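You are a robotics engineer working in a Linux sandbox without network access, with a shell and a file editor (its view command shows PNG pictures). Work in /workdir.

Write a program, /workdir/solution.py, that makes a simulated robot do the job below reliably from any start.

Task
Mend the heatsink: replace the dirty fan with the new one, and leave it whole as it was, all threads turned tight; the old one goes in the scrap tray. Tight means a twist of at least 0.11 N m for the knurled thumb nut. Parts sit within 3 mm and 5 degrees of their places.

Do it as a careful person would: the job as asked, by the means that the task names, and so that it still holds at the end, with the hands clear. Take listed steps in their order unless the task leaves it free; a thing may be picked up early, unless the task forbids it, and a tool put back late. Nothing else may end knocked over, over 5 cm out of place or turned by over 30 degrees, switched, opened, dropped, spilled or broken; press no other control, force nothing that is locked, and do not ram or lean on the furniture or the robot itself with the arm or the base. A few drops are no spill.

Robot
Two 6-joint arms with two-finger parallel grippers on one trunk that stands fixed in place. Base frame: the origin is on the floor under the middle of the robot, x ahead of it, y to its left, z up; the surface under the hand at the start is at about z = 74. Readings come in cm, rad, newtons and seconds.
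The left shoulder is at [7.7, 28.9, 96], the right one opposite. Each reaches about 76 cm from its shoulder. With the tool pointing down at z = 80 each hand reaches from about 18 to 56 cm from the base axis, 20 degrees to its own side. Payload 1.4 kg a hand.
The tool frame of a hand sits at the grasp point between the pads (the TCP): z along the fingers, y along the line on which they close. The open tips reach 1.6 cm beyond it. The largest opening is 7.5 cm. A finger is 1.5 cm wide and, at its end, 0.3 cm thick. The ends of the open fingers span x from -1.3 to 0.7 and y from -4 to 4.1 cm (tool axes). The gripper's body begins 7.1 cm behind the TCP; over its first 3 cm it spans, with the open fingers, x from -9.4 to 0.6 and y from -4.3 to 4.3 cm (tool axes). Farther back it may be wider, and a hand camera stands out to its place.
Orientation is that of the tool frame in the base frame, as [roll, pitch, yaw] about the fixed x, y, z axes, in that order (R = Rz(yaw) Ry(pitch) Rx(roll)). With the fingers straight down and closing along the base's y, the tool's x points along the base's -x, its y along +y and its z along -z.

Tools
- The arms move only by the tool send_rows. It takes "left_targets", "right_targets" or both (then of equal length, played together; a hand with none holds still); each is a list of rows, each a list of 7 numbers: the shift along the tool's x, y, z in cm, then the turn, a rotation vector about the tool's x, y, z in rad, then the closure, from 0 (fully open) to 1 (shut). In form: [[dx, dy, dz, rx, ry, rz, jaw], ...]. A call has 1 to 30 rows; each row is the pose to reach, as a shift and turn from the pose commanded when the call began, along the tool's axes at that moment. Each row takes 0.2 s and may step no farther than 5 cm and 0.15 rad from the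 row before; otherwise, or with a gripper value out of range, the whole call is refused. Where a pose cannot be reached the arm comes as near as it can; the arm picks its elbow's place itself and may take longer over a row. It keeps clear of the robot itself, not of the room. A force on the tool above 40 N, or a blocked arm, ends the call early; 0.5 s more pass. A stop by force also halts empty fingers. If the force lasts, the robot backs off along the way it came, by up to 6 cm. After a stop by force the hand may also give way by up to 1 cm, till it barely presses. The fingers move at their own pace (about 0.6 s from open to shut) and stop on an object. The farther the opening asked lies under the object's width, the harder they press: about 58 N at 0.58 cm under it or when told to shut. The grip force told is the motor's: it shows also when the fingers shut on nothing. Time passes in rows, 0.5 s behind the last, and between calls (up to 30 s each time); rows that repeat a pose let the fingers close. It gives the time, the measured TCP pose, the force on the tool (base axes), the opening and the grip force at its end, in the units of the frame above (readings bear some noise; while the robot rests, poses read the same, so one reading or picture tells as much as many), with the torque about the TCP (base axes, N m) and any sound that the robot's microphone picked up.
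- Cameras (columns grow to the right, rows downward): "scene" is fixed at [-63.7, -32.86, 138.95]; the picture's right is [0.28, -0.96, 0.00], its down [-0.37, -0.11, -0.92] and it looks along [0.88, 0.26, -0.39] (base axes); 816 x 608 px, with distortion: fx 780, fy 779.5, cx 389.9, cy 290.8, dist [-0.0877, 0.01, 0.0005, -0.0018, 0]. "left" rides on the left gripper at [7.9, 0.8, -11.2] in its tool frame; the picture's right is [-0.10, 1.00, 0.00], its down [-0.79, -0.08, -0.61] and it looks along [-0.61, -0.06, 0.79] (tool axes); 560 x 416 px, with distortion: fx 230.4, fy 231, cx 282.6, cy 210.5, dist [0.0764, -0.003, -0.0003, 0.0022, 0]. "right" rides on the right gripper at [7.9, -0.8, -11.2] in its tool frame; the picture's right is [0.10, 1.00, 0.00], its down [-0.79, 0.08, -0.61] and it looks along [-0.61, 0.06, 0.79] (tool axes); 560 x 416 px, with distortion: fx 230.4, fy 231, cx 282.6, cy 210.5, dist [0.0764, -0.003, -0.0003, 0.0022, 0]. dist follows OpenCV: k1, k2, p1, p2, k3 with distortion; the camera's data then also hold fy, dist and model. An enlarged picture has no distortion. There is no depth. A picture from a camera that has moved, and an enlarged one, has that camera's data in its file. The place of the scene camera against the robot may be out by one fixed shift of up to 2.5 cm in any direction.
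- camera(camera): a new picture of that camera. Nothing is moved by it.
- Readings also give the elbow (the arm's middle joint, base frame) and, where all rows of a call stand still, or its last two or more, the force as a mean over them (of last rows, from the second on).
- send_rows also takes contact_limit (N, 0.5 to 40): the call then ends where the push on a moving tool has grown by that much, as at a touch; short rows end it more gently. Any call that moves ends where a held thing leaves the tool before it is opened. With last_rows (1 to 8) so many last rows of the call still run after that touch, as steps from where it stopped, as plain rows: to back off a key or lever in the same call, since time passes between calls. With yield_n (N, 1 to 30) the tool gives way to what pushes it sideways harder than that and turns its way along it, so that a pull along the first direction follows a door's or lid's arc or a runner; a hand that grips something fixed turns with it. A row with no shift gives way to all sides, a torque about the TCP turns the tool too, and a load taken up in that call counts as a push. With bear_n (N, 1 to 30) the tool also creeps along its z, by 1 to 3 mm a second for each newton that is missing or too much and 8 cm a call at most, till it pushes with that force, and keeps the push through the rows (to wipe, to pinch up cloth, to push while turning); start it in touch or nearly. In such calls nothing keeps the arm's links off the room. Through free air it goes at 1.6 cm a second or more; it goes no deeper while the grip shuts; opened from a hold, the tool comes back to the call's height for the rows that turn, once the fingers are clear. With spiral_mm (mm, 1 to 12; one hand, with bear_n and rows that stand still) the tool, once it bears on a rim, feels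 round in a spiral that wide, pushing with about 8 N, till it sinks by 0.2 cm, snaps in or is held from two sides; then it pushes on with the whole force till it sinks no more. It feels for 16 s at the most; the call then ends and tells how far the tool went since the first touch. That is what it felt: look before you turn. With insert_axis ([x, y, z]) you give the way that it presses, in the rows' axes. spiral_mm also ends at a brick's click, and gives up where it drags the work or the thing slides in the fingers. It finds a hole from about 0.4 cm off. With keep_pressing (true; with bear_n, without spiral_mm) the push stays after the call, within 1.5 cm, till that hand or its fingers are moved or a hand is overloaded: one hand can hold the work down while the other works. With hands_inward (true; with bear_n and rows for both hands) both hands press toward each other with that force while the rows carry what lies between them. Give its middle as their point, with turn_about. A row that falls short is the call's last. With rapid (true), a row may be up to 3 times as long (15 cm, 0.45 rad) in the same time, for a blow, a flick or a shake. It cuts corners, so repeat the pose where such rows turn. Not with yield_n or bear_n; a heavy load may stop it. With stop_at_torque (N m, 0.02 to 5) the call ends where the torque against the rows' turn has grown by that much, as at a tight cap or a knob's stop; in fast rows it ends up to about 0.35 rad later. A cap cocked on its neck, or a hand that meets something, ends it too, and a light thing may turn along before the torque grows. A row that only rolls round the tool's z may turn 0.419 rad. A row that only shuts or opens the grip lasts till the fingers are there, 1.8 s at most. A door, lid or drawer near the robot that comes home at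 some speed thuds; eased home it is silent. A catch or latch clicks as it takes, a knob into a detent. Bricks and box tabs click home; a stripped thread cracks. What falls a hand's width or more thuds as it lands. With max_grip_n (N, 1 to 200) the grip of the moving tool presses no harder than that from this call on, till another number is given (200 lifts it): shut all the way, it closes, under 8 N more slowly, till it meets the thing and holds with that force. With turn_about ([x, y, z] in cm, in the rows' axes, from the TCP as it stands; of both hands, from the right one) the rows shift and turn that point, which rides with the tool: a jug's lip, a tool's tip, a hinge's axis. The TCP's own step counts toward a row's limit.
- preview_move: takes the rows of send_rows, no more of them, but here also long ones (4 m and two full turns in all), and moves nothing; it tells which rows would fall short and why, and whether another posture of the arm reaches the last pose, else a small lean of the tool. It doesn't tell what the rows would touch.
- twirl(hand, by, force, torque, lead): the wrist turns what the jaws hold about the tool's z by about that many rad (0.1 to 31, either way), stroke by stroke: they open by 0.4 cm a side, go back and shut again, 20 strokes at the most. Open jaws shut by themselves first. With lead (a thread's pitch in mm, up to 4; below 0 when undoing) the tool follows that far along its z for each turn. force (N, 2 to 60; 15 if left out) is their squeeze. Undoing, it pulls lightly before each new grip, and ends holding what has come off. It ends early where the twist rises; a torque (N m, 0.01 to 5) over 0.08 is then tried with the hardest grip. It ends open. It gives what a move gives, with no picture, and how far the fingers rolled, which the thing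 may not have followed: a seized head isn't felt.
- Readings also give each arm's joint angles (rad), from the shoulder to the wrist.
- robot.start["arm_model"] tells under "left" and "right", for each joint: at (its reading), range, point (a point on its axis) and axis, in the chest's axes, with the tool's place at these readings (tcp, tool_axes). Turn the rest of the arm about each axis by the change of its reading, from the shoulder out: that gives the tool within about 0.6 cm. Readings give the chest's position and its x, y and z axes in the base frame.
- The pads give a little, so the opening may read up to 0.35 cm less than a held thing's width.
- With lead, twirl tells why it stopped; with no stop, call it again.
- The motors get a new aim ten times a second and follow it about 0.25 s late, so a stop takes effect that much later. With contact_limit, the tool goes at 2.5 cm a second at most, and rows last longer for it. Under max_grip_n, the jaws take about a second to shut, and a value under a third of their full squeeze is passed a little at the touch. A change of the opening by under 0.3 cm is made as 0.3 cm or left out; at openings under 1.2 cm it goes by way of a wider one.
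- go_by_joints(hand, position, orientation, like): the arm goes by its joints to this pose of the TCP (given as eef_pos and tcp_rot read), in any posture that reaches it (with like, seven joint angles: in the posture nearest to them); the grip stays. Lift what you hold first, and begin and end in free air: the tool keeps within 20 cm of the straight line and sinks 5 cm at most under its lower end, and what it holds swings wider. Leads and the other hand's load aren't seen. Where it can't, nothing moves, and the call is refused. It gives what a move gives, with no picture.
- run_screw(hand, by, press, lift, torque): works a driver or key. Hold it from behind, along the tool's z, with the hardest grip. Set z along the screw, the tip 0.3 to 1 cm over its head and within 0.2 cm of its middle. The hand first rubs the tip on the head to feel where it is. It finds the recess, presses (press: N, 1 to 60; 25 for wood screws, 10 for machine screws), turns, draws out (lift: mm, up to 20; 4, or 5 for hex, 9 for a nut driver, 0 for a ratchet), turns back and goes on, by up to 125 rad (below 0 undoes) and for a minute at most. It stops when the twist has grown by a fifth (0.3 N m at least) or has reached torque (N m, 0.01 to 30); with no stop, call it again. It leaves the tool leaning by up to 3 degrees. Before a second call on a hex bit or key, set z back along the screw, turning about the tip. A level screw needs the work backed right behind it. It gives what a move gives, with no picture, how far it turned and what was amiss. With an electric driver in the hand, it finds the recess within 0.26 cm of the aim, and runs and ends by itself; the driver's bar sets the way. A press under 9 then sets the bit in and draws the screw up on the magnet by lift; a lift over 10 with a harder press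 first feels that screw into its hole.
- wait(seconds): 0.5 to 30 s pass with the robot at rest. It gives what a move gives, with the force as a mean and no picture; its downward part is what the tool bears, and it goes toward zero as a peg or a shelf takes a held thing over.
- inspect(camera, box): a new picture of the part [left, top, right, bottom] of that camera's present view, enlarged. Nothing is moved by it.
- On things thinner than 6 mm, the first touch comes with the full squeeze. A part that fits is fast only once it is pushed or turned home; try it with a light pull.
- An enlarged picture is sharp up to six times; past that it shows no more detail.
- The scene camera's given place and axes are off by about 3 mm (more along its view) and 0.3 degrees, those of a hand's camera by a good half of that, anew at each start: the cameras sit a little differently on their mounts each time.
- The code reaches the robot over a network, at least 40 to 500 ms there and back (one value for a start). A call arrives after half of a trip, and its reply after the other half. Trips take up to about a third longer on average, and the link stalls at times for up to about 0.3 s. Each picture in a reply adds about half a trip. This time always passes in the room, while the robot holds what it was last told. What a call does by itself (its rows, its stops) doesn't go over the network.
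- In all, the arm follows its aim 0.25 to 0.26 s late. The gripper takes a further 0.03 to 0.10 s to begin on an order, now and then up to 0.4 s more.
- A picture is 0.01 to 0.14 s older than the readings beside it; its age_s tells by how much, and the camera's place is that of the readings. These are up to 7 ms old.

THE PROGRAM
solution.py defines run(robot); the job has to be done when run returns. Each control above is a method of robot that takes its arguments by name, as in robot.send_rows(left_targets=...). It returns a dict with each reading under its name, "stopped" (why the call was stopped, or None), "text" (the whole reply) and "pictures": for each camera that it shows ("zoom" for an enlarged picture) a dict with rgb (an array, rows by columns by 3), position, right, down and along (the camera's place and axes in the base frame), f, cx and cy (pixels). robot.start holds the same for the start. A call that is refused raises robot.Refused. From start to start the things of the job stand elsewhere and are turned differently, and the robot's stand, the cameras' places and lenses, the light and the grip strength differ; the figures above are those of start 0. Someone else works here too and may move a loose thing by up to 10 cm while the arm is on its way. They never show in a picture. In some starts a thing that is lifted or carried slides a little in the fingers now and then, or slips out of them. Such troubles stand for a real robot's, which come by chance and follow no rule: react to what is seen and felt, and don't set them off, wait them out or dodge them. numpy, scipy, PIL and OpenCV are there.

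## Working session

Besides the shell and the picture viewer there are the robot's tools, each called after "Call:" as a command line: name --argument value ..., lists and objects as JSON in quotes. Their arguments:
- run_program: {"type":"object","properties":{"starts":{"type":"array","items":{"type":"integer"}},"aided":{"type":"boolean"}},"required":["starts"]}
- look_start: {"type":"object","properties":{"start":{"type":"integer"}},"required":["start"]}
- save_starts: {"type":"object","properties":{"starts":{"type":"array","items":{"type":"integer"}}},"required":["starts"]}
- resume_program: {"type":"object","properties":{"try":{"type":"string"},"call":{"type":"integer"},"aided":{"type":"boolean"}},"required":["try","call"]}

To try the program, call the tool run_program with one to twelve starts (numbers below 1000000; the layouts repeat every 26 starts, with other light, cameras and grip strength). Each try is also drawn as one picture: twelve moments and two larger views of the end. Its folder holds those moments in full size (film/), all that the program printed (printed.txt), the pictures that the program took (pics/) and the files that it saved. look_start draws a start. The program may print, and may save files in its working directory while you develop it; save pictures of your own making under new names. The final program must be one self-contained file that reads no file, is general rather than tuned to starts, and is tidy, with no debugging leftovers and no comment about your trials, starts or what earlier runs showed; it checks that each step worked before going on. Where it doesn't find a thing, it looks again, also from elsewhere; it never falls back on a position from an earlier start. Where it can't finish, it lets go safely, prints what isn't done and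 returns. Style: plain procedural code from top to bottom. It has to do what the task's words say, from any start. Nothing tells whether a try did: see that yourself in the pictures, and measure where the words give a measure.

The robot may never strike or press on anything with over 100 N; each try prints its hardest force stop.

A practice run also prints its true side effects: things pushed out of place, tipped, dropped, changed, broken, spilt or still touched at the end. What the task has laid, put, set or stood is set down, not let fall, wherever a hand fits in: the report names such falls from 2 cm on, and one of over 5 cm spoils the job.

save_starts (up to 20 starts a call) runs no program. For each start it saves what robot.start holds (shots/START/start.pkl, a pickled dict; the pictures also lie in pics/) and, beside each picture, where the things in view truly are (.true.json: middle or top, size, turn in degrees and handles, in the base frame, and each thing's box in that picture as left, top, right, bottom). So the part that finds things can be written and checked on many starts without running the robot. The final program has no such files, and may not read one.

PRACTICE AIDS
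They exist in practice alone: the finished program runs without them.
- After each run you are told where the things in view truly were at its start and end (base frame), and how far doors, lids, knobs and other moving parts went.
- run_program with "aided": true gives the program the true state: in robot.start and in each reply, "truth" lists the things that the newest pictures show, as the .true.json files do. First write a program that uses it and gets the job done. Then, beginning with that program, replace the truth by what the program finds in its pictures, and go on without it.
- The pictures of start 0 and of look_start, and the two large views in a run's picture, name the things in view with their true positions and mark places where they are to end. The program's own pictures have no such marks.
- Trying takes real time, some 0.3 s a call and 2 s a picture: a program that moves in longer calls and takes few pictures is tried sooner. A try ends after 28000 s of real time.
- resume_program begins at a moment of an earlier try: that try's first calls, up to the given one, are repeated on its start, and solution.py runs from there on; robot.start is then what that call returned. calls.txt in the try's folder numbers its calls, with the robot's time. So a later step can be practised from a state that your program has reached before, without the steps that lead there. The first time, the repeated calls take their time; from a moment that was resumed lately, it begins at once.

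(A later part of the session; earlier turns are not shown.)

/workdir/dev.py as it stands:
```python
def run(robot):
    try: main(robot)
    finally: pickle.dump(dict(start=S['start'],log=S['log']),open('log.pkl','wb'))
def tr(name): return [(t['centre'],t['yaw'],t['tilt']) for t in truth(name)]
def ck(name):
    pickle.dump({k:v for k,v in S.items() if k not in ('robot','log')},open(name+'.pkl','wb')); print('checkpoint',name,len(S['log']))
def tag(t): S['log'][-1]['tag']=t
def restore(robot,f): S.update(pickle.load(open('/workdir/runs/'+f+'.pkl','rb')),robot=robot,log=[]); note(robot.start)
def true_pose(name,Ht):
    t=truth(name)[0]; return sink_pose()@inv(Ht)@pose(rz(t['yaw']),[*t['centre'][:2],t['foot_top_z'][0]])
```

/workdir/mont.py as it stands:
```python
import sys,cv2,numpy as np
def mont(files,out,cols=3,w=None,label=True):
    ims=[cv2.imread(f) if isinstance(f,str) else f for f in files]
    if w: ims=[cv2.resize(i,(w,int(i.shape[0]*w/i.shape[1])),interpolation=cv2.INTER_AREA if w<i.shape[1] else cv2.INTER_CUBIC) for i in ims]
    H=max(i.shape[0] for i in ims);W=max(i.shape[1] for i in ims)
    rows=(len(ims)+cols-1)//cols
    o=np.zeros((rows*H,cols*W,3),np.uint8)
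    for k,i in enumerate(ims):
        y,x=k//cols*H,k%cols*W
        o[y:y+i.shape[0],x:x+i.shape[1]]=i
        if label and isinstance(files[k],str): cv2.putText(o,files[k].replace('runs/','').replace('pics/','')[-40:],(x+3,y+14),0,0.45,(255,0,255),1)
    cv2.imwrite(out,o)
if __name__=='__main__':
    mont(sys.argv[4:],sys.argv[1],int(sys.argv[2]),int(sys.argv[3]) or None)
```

Call:
run_program --starts '[1,20]' --aided true

```text
start 1: the program ran to its end; ended at 645 s after 320 calls; force stops 0; side effects: cool fan is still touched; picture: runs/019_start1/film.png
truly, at the start (base frame, cm): new fan middle [29.9, 1.9, 75.2], turned 8.0 degrees; dust filter middle [48.8, 9.2, 82.6], turned -135.0 degrees; wire guard middle [48.8, 9.2, 83.4], turned -135.0 degrees; knurled thumb nut middle [48.8, 12.7, 84.1], turned -135.0 degrees; knurled thumb nut middle [48.8, 5.7, 84.1], turned -135.0 degrees; dirty fan middle [48.8, 9.2, 81.0], turned -135.0 degrees; cool scrap top [60.5, 23.7, 74.4], turned -135.0 degrees; brown parts box lid flap middle [31.1, -13.4, 74.1], turned to 0.0 degrees (shut 90.0, open 0.0); brown parts box left lid wing middle [17.3, -12.2, 74.1], turned to 0.0 degrees (shut 90.0, open 0.0); brown parts box lid middle [24.6, -20.0, 74.1], turned to 0.0 degrees (shut 90.0, open 0.0); ribbed parts rest middle [44.2, -8.8, 74.6], turned -135.0 degrees; copper heatsink middle [48.8, 9.2, 78.9], turned -135.0 degrees; brown parts box right lid wing middle [32.3, -27.3, 74.1], turned to 0.0 degrees (shut 90.0, open 0.0); brown parts box back wall middle [17.7, -26.8, 74.1], turned to -0.0 degrees (shut 90.0, open 0.0); brown parts box right back ear middle [26.0, -35.1, 74.1], turned to 0.0 degrees (shut 90.0, open 0.0);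 scrap tray middle [60.5, 23.7, 75.7], turned -135.0 degrees
truly, at the end (base frame, cm): new fan middle [33.4, 0.9, 94.0], turned 83.0 degrees; dust filter middle [41.3, -5.8, 75.5], turned -135.0 degrees; wire guard middle [46.9, -11.3, 75.4], turned -135.0 degrees; knurled thumb nut middle [46.4, -11.1, 76.7], turned 66.0 degrees; knurled thumb nut middle [39.0, 13.1, 75.0], turned -66.0 degrees; dirty fan middle [60.4, 23.4, 75.6], turned -135.0 degrees; cool scrap top [60.5, 23.7, 74.4], turned -135.0 degrees; ribbed parts rest middle [44.2, -8.8, 74.6], turned -135.0 degrees; brown parts box lid flap middle [31.1, -13.4, 74.1], turned to 0.0 degrees (shut 90.0, open 0.0); copper heatsink middle [48.8, 9.2, 78.9], turned -135.0 degrees; brown parts box right back ear middle [26.0, -35.1, 74.1], turned to 0.0 degrees (shut 90.0, open 0.0); leaflet middle [34.2, -57.5, 87.3], turned -135.0 degrees; brown parts box left lid wing middle [17.3, -12.2, 74.1], turned to 0.0 degrees (shut 90.0, open 0.0); brown parts box right side middle [18.8, -42.3, 74.1], turned to 0.0 degrees (shut 90.0, open 0.0); brown parts box right lid wing middle [32.3, -27.3, 74.1], turned to 0.0 degrees (shut 90.0, open 0.0); brown parts box lid middle [24.6, -20.0, 74.1], turned to 0.0 degrees (shut 90.0, open 0.0)
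truly, parts that move: brown parts box lid flap turns from 90 (shut) to 0 (open) degrees: 0 at the start, 0 to 0 on the way, 0 at the end; brown parts box left lid wing turns from 90 (shut) to 0 (open) degrees: 0 at the start, 0 to 0 on the way, 0 at the end; brown parts box lid turns from 90 (shut) to 0 (open) degrees: 0 at the start, 0 to 0 on the way, 0 at the end; brown parts box right lid wing turns from 90 (shut) to 0 (open) degrees: 0 at the start, 0 to 0 on the way, 0 at the end; brown parts box back wall turns from 90 (shut) to 0 (open) degrees: -0 at the start, -0 to -0 on the way, -0 at the end; brown parts box right back ear turns from 90 (shut) to 0 (open) degrees: 0 at the start, 0 to 0 on the way, 0 at the end; brown parts box right side turns from 90 (shut) to 0 (open) degrees: 0 at the start, 0 to 0 on the way, 0 at the end
mount left [-0.12 -0.13  0.41 -0.17  0.02  0.03] 0.8905109489051095
see [-0.14  3.1  -2.69  3.25  1.06  1.55]
see [-0.5   0.45  0.22  0.42  0.26  0.03]
see [ 0.67 -0.93  0.19 -0.08  0.04  0.05]
see [-0.23  1.59 -1.97  0.07  0.16 -0.02]
plan 0.8 left 13 [-90.]
[([48.8, 12.7, 84.1], -135.0, 0), ([39.0, 13.1, 75.0], -66.0, 0)]
plan 0.5 left 13 [8.]
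[([48.2, 9.2, 84.7], 66.0, 90), ([39.0, 13.1, 75.0], -66.0, 0)]
checkpoint nutsoff 217
plan 1.7 left 31 [-45. -45.]
guard 5.59 [-0.87  0.46 -1.79]
None [([48.5, 9.3, 84.9], -135.0, 0)] [([48.8, 9.2, 81.0], -135.0, 0)]
[([46.9, -11.3, 75.4], -135.0, 0)]
plan 0.1 left 8 [-45. -45.]
filter 5.96 [-1.19 -0.64 -1.41]
None [([48.8, 9.1, 85.4], -135.0, 0)] [([48.8, 9.2, 81.0], -135.0, 0)]
[([41.3, -5.8, 75.5], -135.0, 0)]
plan 1.5 left 24 [-45. -45.]
dirty fan 5.96 [ 0.77  0.7  -0.22]
None [([48.6, 9.2, 85.6], -135.0, 1)] [([48.6, 9.2, 85.6], -135.0, 1)]
[([60.4, 23.4, 75.6], -135.0, 0)]
checkpoint bare 298
plan 0.3 left 8 [279. -45.]
5.96
[([48.7, 8.8, 86.3], 44.0, 0)]
checkpoint hover 313
75 left hand would fall short: row 10, 11, 12, 13, 14, 15, 16, 17, 18, 19, 20 (row 10: the arm would meet the robot's body; short by 0.7 cm and 0.0 rad; no clear posture reaches the last pose from here; it does with the tool turned by [0.052, 0.524, 0.0
78 left hand would fall short: row 19, 20 (row 19: the arm would meet the robot's body; short by 0.4 cm and 0.0 rad; no clear posture reaches the last pose from here; it does with the tool turned by [-0.332, 0.401, -0.017] rad about the base axes)
81 left hand would fall short: row 19, 20 (row 19: the arm would meet the robot's body; short by 0.6 cm and 0.0 rad; no clear posture reaches the last pose from here)
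84 left hand would fall short: row 19, 20 (row 19: the arm would meet the robot's body; short by 0.5 cm and 0.0 rad; no clear posture reaches the last pose from here)
87 left hand would fall short: row 19, 20 (row 19: the arm would meet the robot's body; short by 0.4 cm and 0.0 rad; no clear posture reaches the last pose from here)

start 20: the program crashed; ended at 668 s after 300 calls; force stops 0; side effects: none; picture: runs/019_start20/film.png
truly, at the start (base frame, cm): new fan middle [27.8, -17.3, 75.2], turned -138.0 degrees; dust filter middle [45.3, -8.5, 82.6], turned -135.0 degrees; wire guard middle [45.3, -8.5, 83.4], turned -135.0 degrees; knurled thumb nut middle [45.3, -4.9, 84.1], turned -135.0 degrees; knurled thumb nut middle [45.3, -12.0, 84.1], turned -135.0 degrees; dirty fan middle [45.3, -8.5, 81.0], turned -135.0 degrees; cool scrap top [56.9, 6.0, 74.4], turned -135.0 degrees; brown parts box lid flap middle [27.6, -31.1, 74.1], turned to 0.0 degrees (shut 90.0, open 0.0); ribbed parts rest middle [40.7, -26.5, 74.6], turned -135.0 degrees; brown parts box lid middle [21.0, -37.6, 74.1], turned to 0.0 degrees (shut 90.0, open 0.0); copper heatsink middle [45.3, -8.5, 78.9], turned -135.0 degrees; brown parts box left lid wing middle [13.7, -29.9, 74.1], turned to 0.0 degrees (shut 90.0, open 0.0); brown parts box right lid wing middle [28.8, -44.9, 74.1], turned to 0.0 degrees (shut 90.0, open 0.0); brown parts box back wall middle [14.2, -44.5, 74.1], turned to -0.0 degrees (shut 90.0, open 0.0); scrap tray middle [56.9, 6.0, 75.7], turned -135.0 degrees; brown parts box right back ear middle [22.4, -52.8, 74.1], turned to 0.0 degrees (shut 90.0, open 0.0)
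truly, at the end (base frame, cm): new fan middle [27.8, -17.3, 75.2], turned -138.0 degrees; dust filter middle [37.5, -23.4, 75.5], turned -136.0 degrees; wire guard middle [43.5, -28.7, 75.5], turned -135.0 degrees; knurled thumb nut middle [41.3, 0.8, 75.0], turned 14.0 degrees; knurled thumb nut middle [35.6, -4.8, 75.0], turned 14.0 degrees; dirty fan middle [45.3, -8.5, 81.0], turned -135.0 degrees; cool scrap top [56.9, 6.0, 74.4], turned -135.0 degrees; copper heatsink middle [45.3, -8.5, 78.9], turned -135.0 degrees; ribbed parts rest middle [40.7, -26.5, 74.6], turned -135.0 degrees; scrap tray middle [56.9, 6.0, 75.7], turned -135.0 degrees; brown parts box lid flap middle [27.6, -31.1, 74.1], turned to 0.0 degrees (shut 90.0, open 0.0); brown parts box lid middle [21.0, -37.6, 74.1], turned to 0.0 degrees (shut 90.0, open 0.0); brown parts box right lid wing middle [28.8, -44.9, 74.1], turned to 0.0 degrees (shut 90.0, open 0.0); brown parts box back wall middle [14.2, -44.5, 74.1], turned to -0.0 degrees (shut 90.0, open 0.0); brown parts box left lid wing middle [13.7, -29.9, 74.1], turned to 0.0 degrees (shut 90.0, open 0.0); leaflet middle [66.3, -35.6, 87.3], turned -138.0 degrees
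truly, parts that move: brown parts box lid flap turns from 90 (shut) to 0 (open) degrees: 0 at the start, 0 to 0 on the way, 0 at the end; brown parts box lid turns from 90 (shut) to 0 (open) degrees: 0 at the start, 0 to 0 on the way, 0 at the end; brown parts box left lid wing turns from 90 (shut) to 0 (open) degrees: 0 at the start, 0 to 0 on the way, 0 at the end; brown parts box right lid wing turns from 90 (shut) to 0 (open) degrees: 0 at the start, 0 to 0 on the way, 0 at the end; brown parts box back wall turns from 90 (shut) to 0 (open) degrees: -0 at the start, -0 to -0 on the way, -0 at the end; brown parts box right back ear turns from 90 (shut) to 0 (open) degrees: 0 at the start, 0 to 0 on the way, 0 at the end; door turns from 0 (shut) to 100 (open) degrees: 0 at the start, 0 to 0 on the way, 0 at the end; brown parts box right side turns from 90 (shut) to 0 (open) degrees: 0 at the start, 0 to 0 on the way, 0 at the end
mount right [ 0.01 -0.02  0.13  0.07  0.    0.07] 0.8285714285714286
see [-1.65 -2.55 -0.76  0.5   0.54  2.28]
see [-1.58  1.73 -0.29  0.49  0.67  0.14]
see [ 2.64  0.61 -0.05 -0.27  0.86  0.06]
see [-2.96 -0.56  0.68 -0.11 -0.47  0.18]
plan 0.3 right 13 [39.]
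[([45.3, -5.0, 84.1], -135.0, 0), ([35.6, -4.8, 75.0], 14.0, 0)]
plan 0.4 right 13 [48.]
[([41.3, 0.8, 75.0], 14.0, 0), ([35.6, -4.8, 75.0], 14.0, 0)]
checkpoint nutsoff 220
plan 0.4 right 8 [45. 45.]
guard 5.57 [-0.3  -1.45 -1.15]
None [([45.3, -8.5, 84.9], -135.0, 0)] [([45.3, -8.5, 81.0], -135.0, 0)]
[([43.5, -28.7, 75.5], -135.0, 3)]
plan 0.3 right 8 [45. 45.]
filter 5.97 [ 0.37 -0.13 -0.63]
None [([45.2, -8.5, 84.8], -135.0, 0)] [([45.3, -8.5, 81.0], -135.0, 0)]
[([37.5, -23.4, 75.5], -136.0, 0)]
plan 1.2 left 24 [-45. -45.]
mount left [-0.03 -0.22 -0.3  -0.07 -0.14 -0.02] 0.6906474820143885
see [-7.53 -2.23  8.89 -1.61 -3.11  3.3 ]
see None
see [-1.02  0.82  0.02 -0.71 -0.52  0.3 ]
see [0.53 0.94 0.65 0.03 0.18 0.05]
Traceback (most recent call last):
  File "solution.py", line 275, in run
    try: main(robot)
         ~~~~^^^^^^^
  File "solution.py", line 319, in main
    travel(arm,G(12.5-zb),0); see_sink(arm); shots(arm,on_sink(0,0,9),y0,tilt,name+' stack'); see_sink(arm); move(arm,G(),.4); see_sink(arm); settle(arm,G(),.05); e=diff(where(arm),G())*10
                                                                                                                                              ~~~~~~^^^^^^^^^^^^^
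  File "solution.py", line 215, in settle
    assert np.linalg.norm(e[:3])<1.2
           ^^^^^^^^^^^^^^^^^^^^^^^^^
AssertionError
```

```bash
cd /workdir; ls; cat mk.sh; wc -l *.py; cat vis.py kin.py
```

```text
ba1.pkl
ba1.py
core.py
cv1.py
dev.py
exp.py
fing.py
head.py
kin.py
lg.py
m1.png
m2.png
mk.sh
mont.py
old
pics
plot.py
runs
shots
solution.py
start0
tags.py
vis.py
(cat vis.py; grep -v "^from vis" kin.py; grep -v "^from kin" core.py; cat dev.py exp.py) > solution.py
   41 ba1.py
  158 core.py
   28 cv1.py
   10 dev.py
   56 exp.py
   39 fing.py
   12 head.py
   19 kin.py
    8 lg.py
   14 mont.py
   15 plot.py
  339 solution.py
    9 tags.py
   98 vis.py
  846 total
import numpy as np, cv2
from scipy.spatial.transform import Rotation as Rot

def pose(R=np.eye(3), p=(0,0,0)):
    T=np.eye(4); T[:3,:3]=R; T[:3,3]=p; return T
def inv(T): return pose(T[:3,:3].T, -T[:3,:3].T@T[:3,3])
def rz(d): return rotv([0,0,np.radians(d)])
def rotv(v): return cv2.Rodrigues(np.array(v,float))[0]
def logr(R): return Rot.from_matrix(R).as_rotvec()
def app(T,X): return np.asarray(X)@T[:3,:3].T+T[:3,3]
def campose(p):
    R=np.c_[p['right'],p['down'],p['along']]; u,_,v=np.linalg.svd(R); return pose(u@v,p['position'])
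def tcp(r,h): return pose(Rot.from_euler('xyz',r[h+'_tcp_rot']).as_matrix(), r[h+'_eef_pos'])
def project(pic,X):
    z=np.maximum(X[...,2],0.5); x=X[...,0]/z; y=X[...,1]/z
    if 'dist' in pic:
        k1,k2,p1,p2,_=pic['dist']; r=x*x+y*y; k=1+k1*r+k2*r*r
        x,y=x*k+2*p1*x*y+p2*(r+2*x*x), y*k+p1*(r+2*y*y)+2*p2*x*y
    return np.stack([pic['cx']+pic['f']*x+OFF[0], pic['cy']+pic.get('fy',pic['f'])*y+OFF[1]],-1)
OFF=[-0.5,-0.5]
def samp(img,uv):
    return cv2.remap(img,uv[...,0].astype(np.float32),uv[...,1].astype(np.float32),cv2.INTER_LINEAR,borderMode=cv2.BORDER_REPLICATE)
def line(a,b,out,pol,n):
    a,b=np.array(a,float),np.array(b,float); s=(np.arange(n)[:,None]+.5)/n
    return np.c_[a+(b-a)*s, np.tile((b-a)/np.linalg.norm(b-a),(n,1)), np.tile(out,(n,1)), np.full(n,pol)]
def circle(c,r,pol,n):
    a=np.arange(n)*2*np.pi/n; o=np.c_[np.cos(a),np.sin(a),0*a]
    return np.c_[np.array(c)+r*o, -o[:,1],o[:,0],0*a, o, np.full(n,pol)]
def hidden(P,eye,boxes):
    h=np.zeros(len(P),bool); d=eye-P; d=np.where(abs(d)<1e-9,1e-9,d)
    for lo,hi in boxes:
        a=(np.array(lo)-P)/d; b=(np.array(hi)-P)/d
        t0=np.minimum(a,b).max(1); t1=np.maximum(a,b).min(1)
        h|=(t1>np.maximum(t0,0.003))&(t0<1)
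    return h
def image_edges(pic,T,E):
    uv=project(pic,app(T,E[:,:3])); t=project(pic,app(T,E[:,:3]+.01*E[:,3:6]))-uv; o=project(pic,app(T,E[:,:3]+.01*E[:,6:9]))-uv
    t/=np.linalg.norm(t,axis=1)[:,None]+1e-12; n=np.c_[-t[:,1],t[:,0]]; n*=np.where((n*o).sum(1)<0,-1,1)[:,None]
    h,w=pic['rgb'].shape[:2]
    ok=(uv[:,0]>3)&(uv[:,0]<w-4)&(uv[:,1]>3)&(uv[:,1]<h-4)&(app(T,E[:,:3])[:,2]>1)
    return uv,n,ok
def gray(pic): return pic['rgb'].astype(np.float32).mean(2)
def seek(img,uv,n,pol,R,thr):
    s=np.arange(-R-1,R+1.01,.5); t=np.c_[-n[:,1],n[:,0]]
    pr=sum(samp(img,uv[:,None]+n[:,None]*s[None,:,None]+k*t[:,None]) for k in (-1,0,1))/3
    g=(pr[:,2:]-pr[:,:-2]); s=s[1:-1]
    g=np.where(pol[:,None]==0,abs(g),g*pol[:,None])
    pk=(g[:,1:-1]>=g[:,:-2])&(g[:,1:-1]>g[:,2:])
    sc=np.where(pk,g[:,1:-1],0)*np.exp(-.5*(s[1:-1]/(R+.5))**2)
    i=sc.argmax(1)+1; k=np.arange(len(i)); a,b,c=g[k,i-1],g[k,i],g[k,i+1]
    d=s[i]+.25*(a-c)/np.minimum(a-2*b+c,-1e-6)
    return d,(sc.max(1)>0)&(b>thr),b
def nudge(T,x): return T@pose(rotv(x[3:]),x[:3])
def jac(pic,T,P,n):
    uv=project(pic,app(T,P))
    return np.stack([((project(pic,app(nudge(T,e*1e-4),P))-uv)*n).sum(1)/1e-4 for e in np.eye(6)],1)
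def coarse(pic,T,model,R,turns=(-6,-3,0,3,6),scales=(.95,1,1.05)):
    img=cv2.GaussianBlur(gray(pic),(0,0),2.5); gx,gy=cv2.Sobel(img,5,1,0)/8,cv2.Sobel(img,5,0,1)/8
    E=model(inv(T)[:3,3]); uv,n,ok=image_edges(pic,T,E); uv,n,E=uv[ok],n[ok],E[ok]
    s=np.arange(-R,R+1,3.); S=np.stack(np.meshgrid(s,s),-1).reshape(-1,1,2); c=uv.mean(0); best=(-1e9,)
    for a in turns:
        M=rz(a)[:2,:2]; m=n@M.T
        for k in scales:
            q=(uv-c)@M.T*k+c; g=samp(gx,q+S)*m[:,0]+samp(gy,q+S)*m[:,1]
            g=np.where(E[:,9]==0,abs(g),g*E[:,9]); sc=np.clip(g,-3,8).mean(1); i=sc.argmax()
            if sc[i]>best[0]: best=(sc[i],q+S[i])
    for _ in range(4):
        r=(best[1]-project(pic,app(T,E[:,:3]))).T.ravel()
        J=np.vstack([jac(pic,T,E[:,:3],np.tile(e,(len(E),1))) for e in np.eye(2)])
        T=nudge(T,np.linalg.solve(J.T@J+np.diag([10,10,10,1e5,1e5,1e3]),J.T@r))
    return T
def refine(pic,T,model,ranges=(10,7,5,3,2,2,1.5),thr=6,prior=(1,1,1,.1,.1,.1)):
    img=cv2.GaussianBlur(gray(pic),(0,0),.8); T0=T; W=np.diag(1/np.array(prior)**2)
    for R in ranges:
        E=model(inv(T)[:3,3]); uv,n,ok=image_edges(pic,T,E); uv,n,E=uv[ok],n[ok],E[ok]
        d,ok,g=seek(img,uv,n,E[:,9],R,thr); J=jac(pic,T,E[:,:3],n)
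        D=inv(T)@T0; x0=np.r_[D[:3,3],logr(D[:3,:3])]; x=np.zeros(6)
        for c in (R,R*.7,R*.5,R*.4):
            w=ok/(1+((d-J@x)/c*2)**2)**2
            H=(J.T*w)@J+W; x=np.linalg.solve(H,(J.T*w)@d+W@x0)
        T=nudge(T,x); r=d-J@x
    inl=ok&(abs(r)<.8)
    return T,dict(frac=inl.mean(),n=inl.sum(),rms=np.sqrt((r[inl]**2).mean()),H=H,E=E,inl=inl,q=uv+n*d[:,None],nrm=n,r=r)
def draw(pic,T,E,k=2,col=(0,255,0),o=None):
    if o is None: o=cv2.resize(pic['rgb'][:,:,::-1],None,fx=k,fy=k,interpolation=cv2.INTER_CUBIC)
    for u in project(pic,app(T,E[:,:3])):
        if abs(u).max()<5000: cv2.circle(o,tuple(int(v*16) for v in (u+.5)*k-.5),12,col,-1,cv2.LINE_AA,4)
    return o
def plate(eye,h=1.,a=8,b=6.5,z0=0.4):
    E=[]
    for o,t,d,l in (((1,0,0),(0,1,0),a,b),((-1,0,0),(0,1,0),a,b),((0,1,0),(1,0,0),b,a),((0,-1,0),(1,0,0),b,a)):
        o,t=np.array(o),np.array(t); c=o*d+[0,0,z0 if eye@o>d else h]
        E.append(line(c-t*(l-.4),c+t*(l-.4),o,1,50))
    E=np.vstack(E)
    return E[~hidden(E[:,:3],eye,[((-4.2,-4,1),(4.2,4,6)),((-3.5,-3.5,1),(3.5,3.5,11.3))])]
def truth_pose(t):
    c=np.array(t['centre']); k=5/2**.5
    return pose(rz(-135),[round((c[0]-38.184)/k)*k+38.184,round((c[1]+1.414)/k)*k-1.414,74])
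from vis import *
def fk(m,q):
    T=pose(p=(0,0,96)); ax=[];pt=[]
    for i in (0,1,3,4,5,6):
        a=np.array(m['axis'][i]); a/=np.linalg.norm(a); p=np.array(m['point'][i])
        ax.append(T[:3,:3]@a); pt.append(app(T,p))
        R=rotv(a*(q[len(ax)-1]-m['at'][i])); T=T@pose(R,p-R@p)
    u,_,v=np.linalg.svd(np.array(m['tool_axes']).T)
    return T@pose(u@v,m['tcp']),np.array(ax),np.array(pt)
def jacq(m,q):
    T,ax,pt=fk(m,q); return T,np.vstack([np.cross(ax,T[:3,3]-pt).T,ax.T]),ax,pt
def diff(A,B): return np.r_[A[:3,3]-B[:3,3],logr(A[:3,:3]@B[:3,:3].T)]
def ik(m,T,q):
    q=np.array(q,float)
    for _ in range(20):
        F,J,_,_=jacq(m,q); e=diff(T,F); d=np.linalg.solve(J.T@J+1e-9*np.eye(6),J.T@e); q=q+d*min(1,.4/(abs(d).max()+1e-9))
        if abs(e).max()<1e-6: break
    return q
def q6(r,h): return np.array(r[h+'_joint angles'])[[0,1,3,4,5,6]]
```

```bash
cd /workdir; cat core.py
```

```text
from kin import *
import pickle
np.set_printoptions(precision=2,suppress=True,linewidth=200)
rad=np.radians
S={}
HANDS=('left','right')
FV=np.array([[-4.005,0.118,-2.648],[-1.639,-0.029,0.071],[-0.369,-0.059,1.304],[0.616,-0.031,1.401],[0.776,0.115,1.49],[0.771,0.644,-1.435],[0.788,1.99,-4.686]])
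def fingers(w):
    E=[]
    for s in (-1,1):
        P=(FV+[0,w/2,0])*[1,s,1]
        for a,b,o,n in [(0,1,-1,16),(1,2,-1,10),(2,3,-1,8),(4,5,1,16),(5,6,1,20)]:
            d=(P[b]-P[a])*.06; E.append(line(P[a]+d,P[b]-d,(0,o*s,0),1,n))
    return np.vstack(E)
def down(yaw, tilt=0):
    return rz(yaw) @ rotv([0,-rad(tilt),0]) @ np.diag([-1., 1, -1])
def up(T,z): return pose(T[:3,:3],T[:3,3]+[0,0,z])
def shift(T,e): return pose(rotv(e[3:])@T[:3,:3],T[:3,3]+e[:3])
def cube(c,a,b=None,h=None): return np.array(c)+np.array([[x*a,y*(b or a),z*(h or a)] for x in(-1,1) for y in (-1,1) for z in (-1,1)])
def setup(robot,start=None):
    S.update(start=start or robot.start,robot=robot,w=np.zeros(63),P=np.eye(63),things={},log=[])
    for i,h in enumerate(HANDS):
        r=S['start']; pic=r['pictures'][h]
        S[h]=dict(name=h,model=r['arm_model'][h],cols=slice(30*i,30*i+30),cmd=tcp(r,h),jaw=0.,load=None,known=False,lens=pic,cam=inv(tcp(r,h))@campose(pic))
    note(robot.start)
def note(r):
    S['last']=r
    for h in HANDS:
        if h+'_tcp_rot' in r: S[h].update(read=tcp(r,h),q=q6(r,h),opening=r[h+'_opening'])
    return r
def call(name,**kw):
    r=note(getattr(S['robot'],name)(**kw)); S['log'].append(dict(name=name,kw=kw,r=r,cmd={h:S[h]['cmd'] for h in HANDS})); return r
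def feats(arm,q):
    T,J,ax,pt=jacq(arm['model'],q); p=T[:3,3]-[42,0,80]
    lever=(np.cross(pt[5]-pt,[0,0,-1.])*ax).sum(1)
    W=np.eye(6); W[:3,3:]=np.cross(np.eye(3),p).T
    B=np.kron(np.eye(2),T[:3,:3]); F=np.zeros((6,63))
    F[:,arm['cols']]=np.c_[J*rad(2),J*(q-[.5 if arm['name']=='right' else -.5,.7,1.2,1.3,1.57,0])*rad(.2),J*lever*rad(.06),W*[.5,.5,.5,rad(.5),rad(.5),rad(.5)],B*[.05,.05,.05,rad(.3),rad(.3),rad(.3)]]
    return F,J
def where(arm):
    q=ik(arm['model'],arm['read'],arm['q']); F,J=feats(arm,q)
    slack=-rad(.14)*np.tanh(np.linalg.solve(J,diff(arm['cmd'],arm['read']))[0]/rad(.1))
    return shift(arm['read'],F@S['w']+J[:,0]*slack)
def solve(arm,T):
    m=arm['model']; b=np.array(m['point'][0]); d=T[:3,3]-b; a=np.arctan2(d[1],d[0]); y=np.arctan2(-T[1,0],-T[0,0])
    return ik(m,T,[a,.6,1.3,1.2,1.57,(a-y+np.pi)%(2*np.pi)-np.pi])
def aim(arm,T):
    C=T
    for _ in range(2): C=shift(T,-feats(arm,solve(arm,C))[0]@S['w'])
    return C
def sink_pose():
    x=S['w'][60:]; return shift(S['sink'],[x[0],x[1],0,0,0,x[2]*rad(3)])
def fly(arm,T):
    C=aim(arm,T); r=call('go_by_joints',hand=arm['name'],position=C[:3,3].tolist(),orientation=Rot.from_matrix(C[:3,:3]).as_euler('xyz').tolist()); arm['cmd']=C; return r
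def wrap(a): return (a+180)%360-180
def heading(arm,T):
    b=bearing(arm,T[:3,3]); return b+wrap(np.degrees(np.arctan2(-T[0,1],T[1,1]))-b)
def path(arm,A,B,step=3):
    a,b=heading(arm,A),heading(arm,B); Ra=rz(-a)@A[:3,:3]; v=logr(rz(-b)@B[:3,:3]@Ra.T); d=B[:3,3]-A[:3,3]
    n=int(max(np.linalg.norm(d)/step,np.linalg.norm(v+[0,0,rad(b-a)])/.14))+1
    return [pose(rz(a+(b-a)*s)@rotv(v*s)@Ra,A[:3,3]+d*s) for s in np.arange(1,n+1)/n]
def send(arm,Cs,jaw=None,**kw):
    if jaw is not None: arm['jaw']=jaw
    Cs=[C for A,B in zip([arm['cmd']]+Cs,Cs) for C in path(arm,A,B)]
    for i in range(0,len(Cs),30):
        A=inv(arm['cmd']); rows=[[*map(float,(A@C)[:3,3]),*map(float,logr((A@C)[:3,:3])),float(arm['jaw'])] for C in Cs[i:i+30]]
        r=call('send_rows',**{arm['name']+'_targets':rows},**kw)
        arm['cmd']=arm['read'] if r['stopped'] or 'bear_n' in kw else Cs[i:i+30][-1]
        if r['stopped']: break
    return r
def move(arm,T,step=1.5,jaw=None,**kw): return send(arm,path(arm,arm['cmd'],aim(arm,T),step),jaw,**kw)
def grip(arm,opening,**kw): return send(arm,[arm['cmd']],1-opening/7.5,**kw)
def look(arm,pts):
    uv=project(arm['lens'],app(inv(where(arm)@arm['cam']),pts)); lo=np.clip(uv.min(0),0,[520,376]); hi=np.clip(uv.max(0),lo+40,[560,416])
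    pic=call('inspect',camera=arm['name'],box=[int(v) for v in (*lo,*hi)])['pictures']['zoom']
    turn=inv(campose(arm['lens']))@tcp(S['start'],arm['name'])@inv(arm['read'])@campose(pic); turn[:3,3]=0
    pic['mount']=arm['cam']@turn; pic['T']=where(arm)@pic['mount']; S['log'][-1]['pic']=pic; return pic
def calibrate(arm):
    pic=look(arm,app(where(arm),cube([-1,0,-1],2.5,arm['opening']/2+2,3)))
    X,q=refine(pic,inv(pic['mount']),lambda eye:fingers(arm['opening']),ranges=(12,9,6,4,3,2,1.5),thr=10,prior=(.4,.4,.4,.006,.006,.006))
    print('mount',arm['name'],diff(inv(X),pic['mount'])*[1,1,1,57,57,57],q['frac'])
    if q['frac']>.6: arm['cam']=inv(X)@inv(pic['mount'])@arm['cam']
def learn(arm,seen):
    T=where(arm); F,J=feats(arm,arm['q']); d=T[:3,3]-sink_pose()[:3,3]
    F[:,60:]=-np.array([[1,0,0,0,0,0],[0,1,0,0,0,0],np.array([-d[1],d[0],0,0,0,1])*rad(3)]).T
    C=np.diag([.03,.03,.02,.0015,.0015,.001])**2+np.outer(J[:,0],J[:,0])*rad(.05)**2
    S['P'][60:,60:]+=np.diag([.01,.01,.01])**2
    K=S['P']@F.T@np.linalg.inv(F@S['P']@F.T+C); e=diff(sink_pose()@seen,T)
    S['w']=S['w']+K@e; S['P']=S['P']-K@F@S['P']; return e
def see_sink(arm,model=None,wide=False):
    model=model or plate
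    pic=look(arm,app(sink_pose(),cube([0,0,2],8.7,7.2,2))); X=inv(pic['T'])@sink_pose()
    if wide: X=coarse(pic,X,model,45)
    X,q=refine(pic,X,model); e=None
    if q['frac']>.8: e=learn(arm,inv(X)@inv(pic['mount']))*[10,10,10,57,57,57]
    return e
def settle(arm,T,tol=.07,tries=4):
    for k in range(tries):
        e=diff(T,where(arm))
        assert np.linalg.norm(e[:3])<1.2
        if np.linalg.norm(e[:2])<tol and abs(e[2])<2*tol: break
        send(arm,[shift(arm['cmd'],e*.8)]*2)
def truth(name,k=0): return [t for t in S['last'].get('truth',[]) if t['name']==name]
def bearing(arm,p):
    d=np.array(p)[:2]-arm['model']['point'][0][:2]; return np.degrees(np.arctan2(d[1],d[0]))

SIZE={'new fan':(3,3,2.5),'dirty fan':(3,3,2.5),'filter':(3,3,.7),'guard':(3,3,.8),'nut':(.9,.9,2),'tray':(6.5,6,3.5),'rest':(4.5,9,1.2)}
def pinch(point,yaw,tilt):
    t=rad(tilt); low=max(1.58*np.cos(t)+.7*np.sin(t),1.5*np.cos(t)-.45*np.sin(t))
    return pose(down(yaw,tilt),np.array(point)+rz(yaw)@[-.12-.01*tilt,0,low])
def yaw_of(T): return np.degrees(np.arctan2(T[1,0],T[0,0]))
def on_sink(x,y,z): return app(sink_pose(),[x,y,z])
def hull(width):
    P=[(x,s*(width/2+t),z) for s in (-1,1) for x,z,t in ((.7,1.55,.3),(-.45,1.45,.3),(.7,0,.4),(-1.65,0,.4),(.7,-2.2,1),(-3.6,-2.2,1),(.7,-4.7,2),(-3,-4.7,2),(-6.2,-4.7,2))]
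    P+=[(x,y,z) for x in (-9.4,-7,-4.4,-2,.6) for y in (-4.6,-2.3,0,2.3,4.6) for z in (-7.1,-11)]
    return np.array(P+[(x,y,z) for x,z in ((3.5,-12),(6.2,-12.3),(9.6,-9.7),(11.3,-11.9)) for y in (-3,0,3)])
def lift(T,points,skip=(),gap=.8):
    H=sink_pose(); P=app(T,points); need=0
    boxes=[(pose(p=(0,0,74)),(15,45,12))]+[(t['pose'],SIZE[t['kind']]) for n,t in S['things'].items() if n not in skip and t['free']]
    if 'sink' not in skip: boxes+=[(H,(8,6.5,1)),(H,(6,4.2,5.8)),(H,(3.4,3.4,11.6))]
    for B,(a,b,h) in boxes:
        L=app(inv(B),P); m=(abs(L[:,0])<a+gap)&(abs(L[:,1])<b+gap)
        if m.any(): need=max(need,h+gap-L[m,2].min())
    return need
def margin(arm,T):
    q=solve(arm,T); R=np.array(arm['model']['range'])[[0,1,3,4,5,6]]
    if abs(diff(fk(arm['model'],q)[0],T)).max()>1e-3: return -1
    return min(((q-R[:,0])*[1,1,.6,1,1,1]).min(),((R[:,1]-q)*[1,1,1,2,1,1.5]).min())
def effort(arm,T,width,skip,rise):
    m=min(margin(arm,T),margin(arm,up(T,rise))); hit=lift(T,hull(width),skip)
    return 100*(m<.12)+30*(hit>0)+10*hit+10*max(0,.45-m)+abs(heading(arm,T)-bearing(arm,T[:3,3]))/150
def choose(stations,options,width,hands=HANDS,tilts=(8,0,16,24,31,37,-10)):
    plans=[]
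    for h in hands:
        for tilt in tilts:
            cost=[{y:effort(S[h],pinch(p,y,tilt),width,skip,rise) for y in {o[i] for o in options}} for i,(p,skip,rise) in enumerate(stations)]
            plans+=[(sum(c[y] for c,y in zip(cost,o))+abs(tilt-8)/15,h,tilt,o) for o in options]
    c,h,tilt,o=min(plans); print('plan',round(c,1),h,tilt,np.round(o)); return S[h],tilt,o
def travel(arm,T,jaw=None):
    A=where(arm); pts=hull(max(arm['opening'],7.5*(1-(arm['jaw'] if jaw is None else jaw))))
    if arm['load'] is not None:
        a,b,h=SIZE[S['things'][arm['load']]['kind']]; pts=np.vstack([pts,app(arm['held'],cube([0,0,h/2],a,b,h/2))])
    Ts=[A]+path(arm,A,T,1.5); z=np.array([X[2,3]+lift(X,pts,gap=1.5) for X in Ts])
    z=np.maximum(z,np.maximum(np.r_[z[1:],0],np.r_[0,z[:-1]])); z=np.minimum(np.maximum.accumulate(z),np.maximum.accumulate(z[::-1])[::-1])
    Ts=[up(X,h-X[2,3]) for X,h in zip(Ts,z)]
    Cs=[aim(arm,X) for X in Ts[:1]*2+Ts+[T]]
    return send(arm,[C for A,B in zip([arm['cmd']]+Cs,Cs) for C in path(arm,A,B,1.8)],jaw)
def use(arm):
    other=S['left' if arm['name']=='right' else 'right']; home=pose(down(0),[27,37 if other['name']=='left' else -37,102])
    if np.linalg.norm(where(other)[:3,3]-home[:3,3])>4: travel(other,home)
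    if not arm['known']:
        b=bearing(arm,on_sink(0,0,0))
        for k,(dy,z) in enumerate(((0,17),(-65,15),(65,15),(0,13))):
            tilt=min((0,12,24,34),key=lambda t:effort(arm,pinch(on_sink(0,0,z),b+dy,t),7.5,(),0)+abs(t-(24 if k==3 else 0))/15)
            travel(arm,pinch(on_sink(0,0,z),b+dy,tilt),0)
            if k==0: calibrate(arm)
            print('see',see_sink(arm,wide=k<2))
        arm['known']=True
```

```bash
cd /workdir; cat dev.py exp.py lg.py tags.py
```

```text
def run(robot):
    try: main(robot)
    finally: pickle.dump(dict(start=S['start'],log=S['log']),open('log.pkl','wb'))
def tr(name): return [(t['centre'],t['yaw'],t['tilt']) for t in truth(name)]
def ck(name):
    pickle.dump({k:v for k,v in S.items() if k not in ('robot','log')},open(name+'.pkl','wb')); print('checkpoint',name,len(S['log']))
def tag(t): S['log'][-1]['tag']=t
def restore(robot,f): S.update(pickle.load(open('/workdir/runs/'+f+'.pkl','rb')),robot=robot,log=[]); note(robot.start)
def true_pose(name,Ht):
    t=truth(name)[0]; return sink_pose()@inv(Ht)@pose(rz(t['yaw']),[*t['centre'][:2],t['foot_top_z'][0]])
NAMES={'new fan':'new fan','dirty fan':'dirty fan','filter':'dust filter','guard':'wire guard','tray':'scrap tray','rest':'ribbed parts rest'}
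def shots(arm,p,yaw,tilt,t,r=3.8):
    for dy,z in ((-50,6),(50,5),(0,3)):
        T=pinch(p+[0,0,z],yaw+dy,tilt)
        if margin(arm,T)>.1: travel(arm,T); look(arm,cube(p-[0,0,.5],r,r,1.5)); tag(t)
def main(robot):
    setup(robot); th=S['things']
    S['sink']=Ht=truth_pose(truth('copper heatsink')[0])
    for n in ('new fan','tray','rest'):
        if truth(NAMES[n]): th[n]=dict(kind=n,pose=true_pose(NAMES[n],Ht),free=True)
    th['rest']=dict(kind='rest',pose=Ht@pose(p=(16,9.5,0)),free=True); th['tray']=dict(kind='tray',pose=Ht@pose(p=(-18.5,-2,0)),free=True)
    Y=[yaw_of(Ht)+90*k for k in range(4)]
    for sg in (1,-1):
        nut=lambda z=0:on_sink(2.5*sg,2.5*sg,10.2+z)
        arm=max((S[h] for h in HANDS),key=lambda a:min(margin(a,pinch(nut(2),bearing(a,nut())+d,13)) for d in (-60,0,60))); use(arm)
        b=bearing(arm,nut()); y0,y1=b-100,b+100
        def arc(a,b,z,n=26): return [aim(arm,pinch(nut(z),y,13)) for y in np.linspace(a,b,n+1)[1:]]
        travel(arm,pinch(nut(2),y0,13),1-3.6/7.5); see_sink(arm)
        for k in range(12):
            z=min(.42,.039*k)
            send(arm,[aim(arm,pinch(nut(z+u),y0,13)) for u in (1,.6,.3,0,0)]); see_sink(arm); settle(arm,pinch(nut(z),y0,13),tol=.15)
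            if k%3==0: look(arm,cube(nut(z),1.7)); tag('nutstud')
            grip(arm,0,max_grip_n=25); send(arm,arc(y0,y1,z))
            if k<11: grip(arm,3.6); send(arm,[aim(arm,pinch(nut(z+u),y1,13)) for u in (.7,1.4)]+arc(y1,y0,z+1.4))
        name='nut%d'%(sg>0); th[name]=dict(kind='nut',free=False); arm['load']=name; arm['held']=inv(where(arm))@pose(p=nut(z-1.05))
        move(arm,pinch(nut(z+1.5),y1,13),.3); look(arm,cube(nut(1.5),1.7)); tag('nuthand')
        for y in (b+30,b-40): move(arm,pinch(nut(z+1),y,13)); see_sink(arm); look(arm,cube(nut(1),1.7)); tag('nuthand')
        p=on_sink(4*sg,-9.7,0); _,_,(y,)=choose([(p+[0,0,1.05],(),4)],[(b+d,) for d in range(-90,91,15)],3.6,[arm['name']],[13])
        travel(arm,pinch(p+[0,0,3],y,13)); look(arm,cube(p+[0,0,3],1.7)); tag('nuthand')
        move(arm,pinch(p+[0,0,.85],y,13),.25); grip(arm,3.6); arm['load']=None; look(arm,cube(p+[0,0,1],1.7)); tag('nuttable'); th[name].update(pose=pose(p=p),free=True)
        move(arm,pinch(p+[0,0,4],y,13)); shots(arm,p+[0,0,1.5],y,13,'nuttable',2); print(tr('knurled thumb nut'))
    ck('nutsoff')
    for name,zb,zg,spot in (('guard',9,.25,(16,13,1.2)),('filter',8.3,.23,(16,5,1.2)),('dirty fan',5.8,.9,(-18.5,-2,.4))):
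        arm,tilt,(y0,y1)=choose([(on_sink(0,0,zb+zg),('sink',),11-zb),(on_sink(*spot)+[0,0,zg],('rest','tray'),4.5)],[(y,y) for y in Y] if zb>6 else [(y,u) for y in Y for u in Y],7.5); use(arm)
        G=lambda z=0:pinch(on_sink(0,0,zb+zg+z),y0,tilt)
        travel(arm,G(12.5-zb),0); see_sink(arm); shots(arm,on_sink(0,0,9),y0,tilt,name+' stack'); see_sink(arm); move(arm,G(),.4); see_sink(arm); settle(arm,G(),.05); e=diff(where(arm),G())*10
        grip(arm,0,max_grip_n=15); look(arm,cube(on_sink(0,0,zb+1),3.8,3.8,1.5)); tag(name+' gripped'); print(name,arm['opening'],e[:3])
        th[name]=dict(kind=name,free=False); arm['load']=name; arm['held']=inv(where(arm))@sink_pose()@pose(p=(0,0,zb))
        r=move(arm,G(11-zb),.25); see_sink(arm); look(arm,app(where(arm)@arm['held'],cube([0,0,1],3.8,3.8,1.5))); tag(name+' hand'); print(r['stopped'],tr(NAMES[name]),tr('dirty fan'))
        P=lambda z:pinch(on_sink(*spot)+[0,0,zg+z],y1,tilt)
        travel(arm,P(3 if zb>6 else 4.5)); look(arm,app(where(arm)@arm['held'],cube([0,0,1],3.8,3.8,1.5))); tag(name+' hand'); move(arm,P(-.2),.25); grip(arm,7.5); arm['load']=None; print(tr(NAMES[name]))
        th[name].update(pose=sink_pose()@pose(p=spot),free=True); move(arm,P(4.5)); shots(arm,on_sink(*spot)+[0,0,1.5],y1,tilt,name+' rest')
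    ck('bare')
    N=th['new fan']['pose']=sink_pose()@inv(Ht)@th['new fan']['pose']
    arm,tilt,(y0,y1)=choose([(N[:3,3]+[0,0,.9],('new fan',),4),(on_sink(0,0,6.7),('sink',),5)],[(yaw_of(N)+90*k,y) for k in range(4) for y in Y],7.5); use(arm)
    G=lambda z=0:pinch(N[:3,3]+[0,0,.9+z],y0,tilt)
    travel(arm,G(5),0); shots(arm,N[:3,3]+[0,0,2],y0,tilt,'new table'); move(arm,G(),.4); settle(arm,G(),.1); grip(arm,0,max_grip_n=15); print(arm['opening'])
    th['new fan']['free']=False; arm['load']='new fan'; arm['held']=inv(where(arm))@N; move(arm,G(3),.4)
    look(arm,app(where(arm)@arm['held'],cube([0,0,1],3.8,3.8,1.5))); tag('new hand')
    travel(arm,pinch(on_sink(0,0,11.5),y1,tilt)); see_sink(arm); look(arm,app(where(arm)@arm['held'],cube([0,0,1],3.8,3.8,1.5))); tag('new hand'); print(tr('new fan'))
    ck('hover')
    travel(arm,pinch([30,0,95],0,-10)); call('camera',camera=arm['name'])
    for z in (75,78,81,84,87):
        for yaw in (0,):
            A=inv(arm['cmd']); Cs=[pose(down(yaw),[x,0,z]) for x in np.arange(32,12,-1.)]
            r=robot.preview_move(**{arm['name']+'_targets':[[*map(float,(A@C)[:3,3]),*map(float,logr((A@C)[:3,:3])),1.] for C in Cs]}); print(z,r['text'][:250])
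from core import *
import sys
L=pickle.load(open(f'runs/{sys.argv[1]}/log.pkl','rb')); h=sys.argv[2]; a,b=int(sys.argv[3]),int(sys.argv[4])
for i,e in list(enumerate(L['log']))[a:b]:
    r=e['r']
    if h+'_tcp_rot' in r:
        nxt=L['log'][min(i+1,len(L['log'])-1)]['cmd'][h]
        print(i+1,e['name'][:4],len(e['kw'].get(h+'_targets',[])),r['clock'],np.array(r[h+'_eef_pos']),diff(nxt,tcp(r,h))*[10,10,10,57,57,57],q6(r,h),np.array(r[h+'_wrist_force']),np.array(r[h+'_torque']),r[h+'_opening'],r['stopped'] or '')
import sys,pickle,cv2
from mont import mont
L=pickle.load(open(f'runs/{sys.argv[1]}/log.pkl','rb'))['log']
if len(sys.argv)==2: print(' '.join(f"{i+1}:{e['tag']}" for i,e in enumerate(L) if 'tag' in e))
else:
    ims=[]
    for k in sys.argv[4:]:
        e=L[int(k)-1]; im=e['pic']['rgb'][:,:,::-1].copy(); cv2.putText(im,k+' '+e.get('tag',''),(4,16),0,.55,(255,0,255),1); ims.append(im)
    mont(ims,'m1.png',int(sys.argv[2]),int(sys.argv[3]))
```

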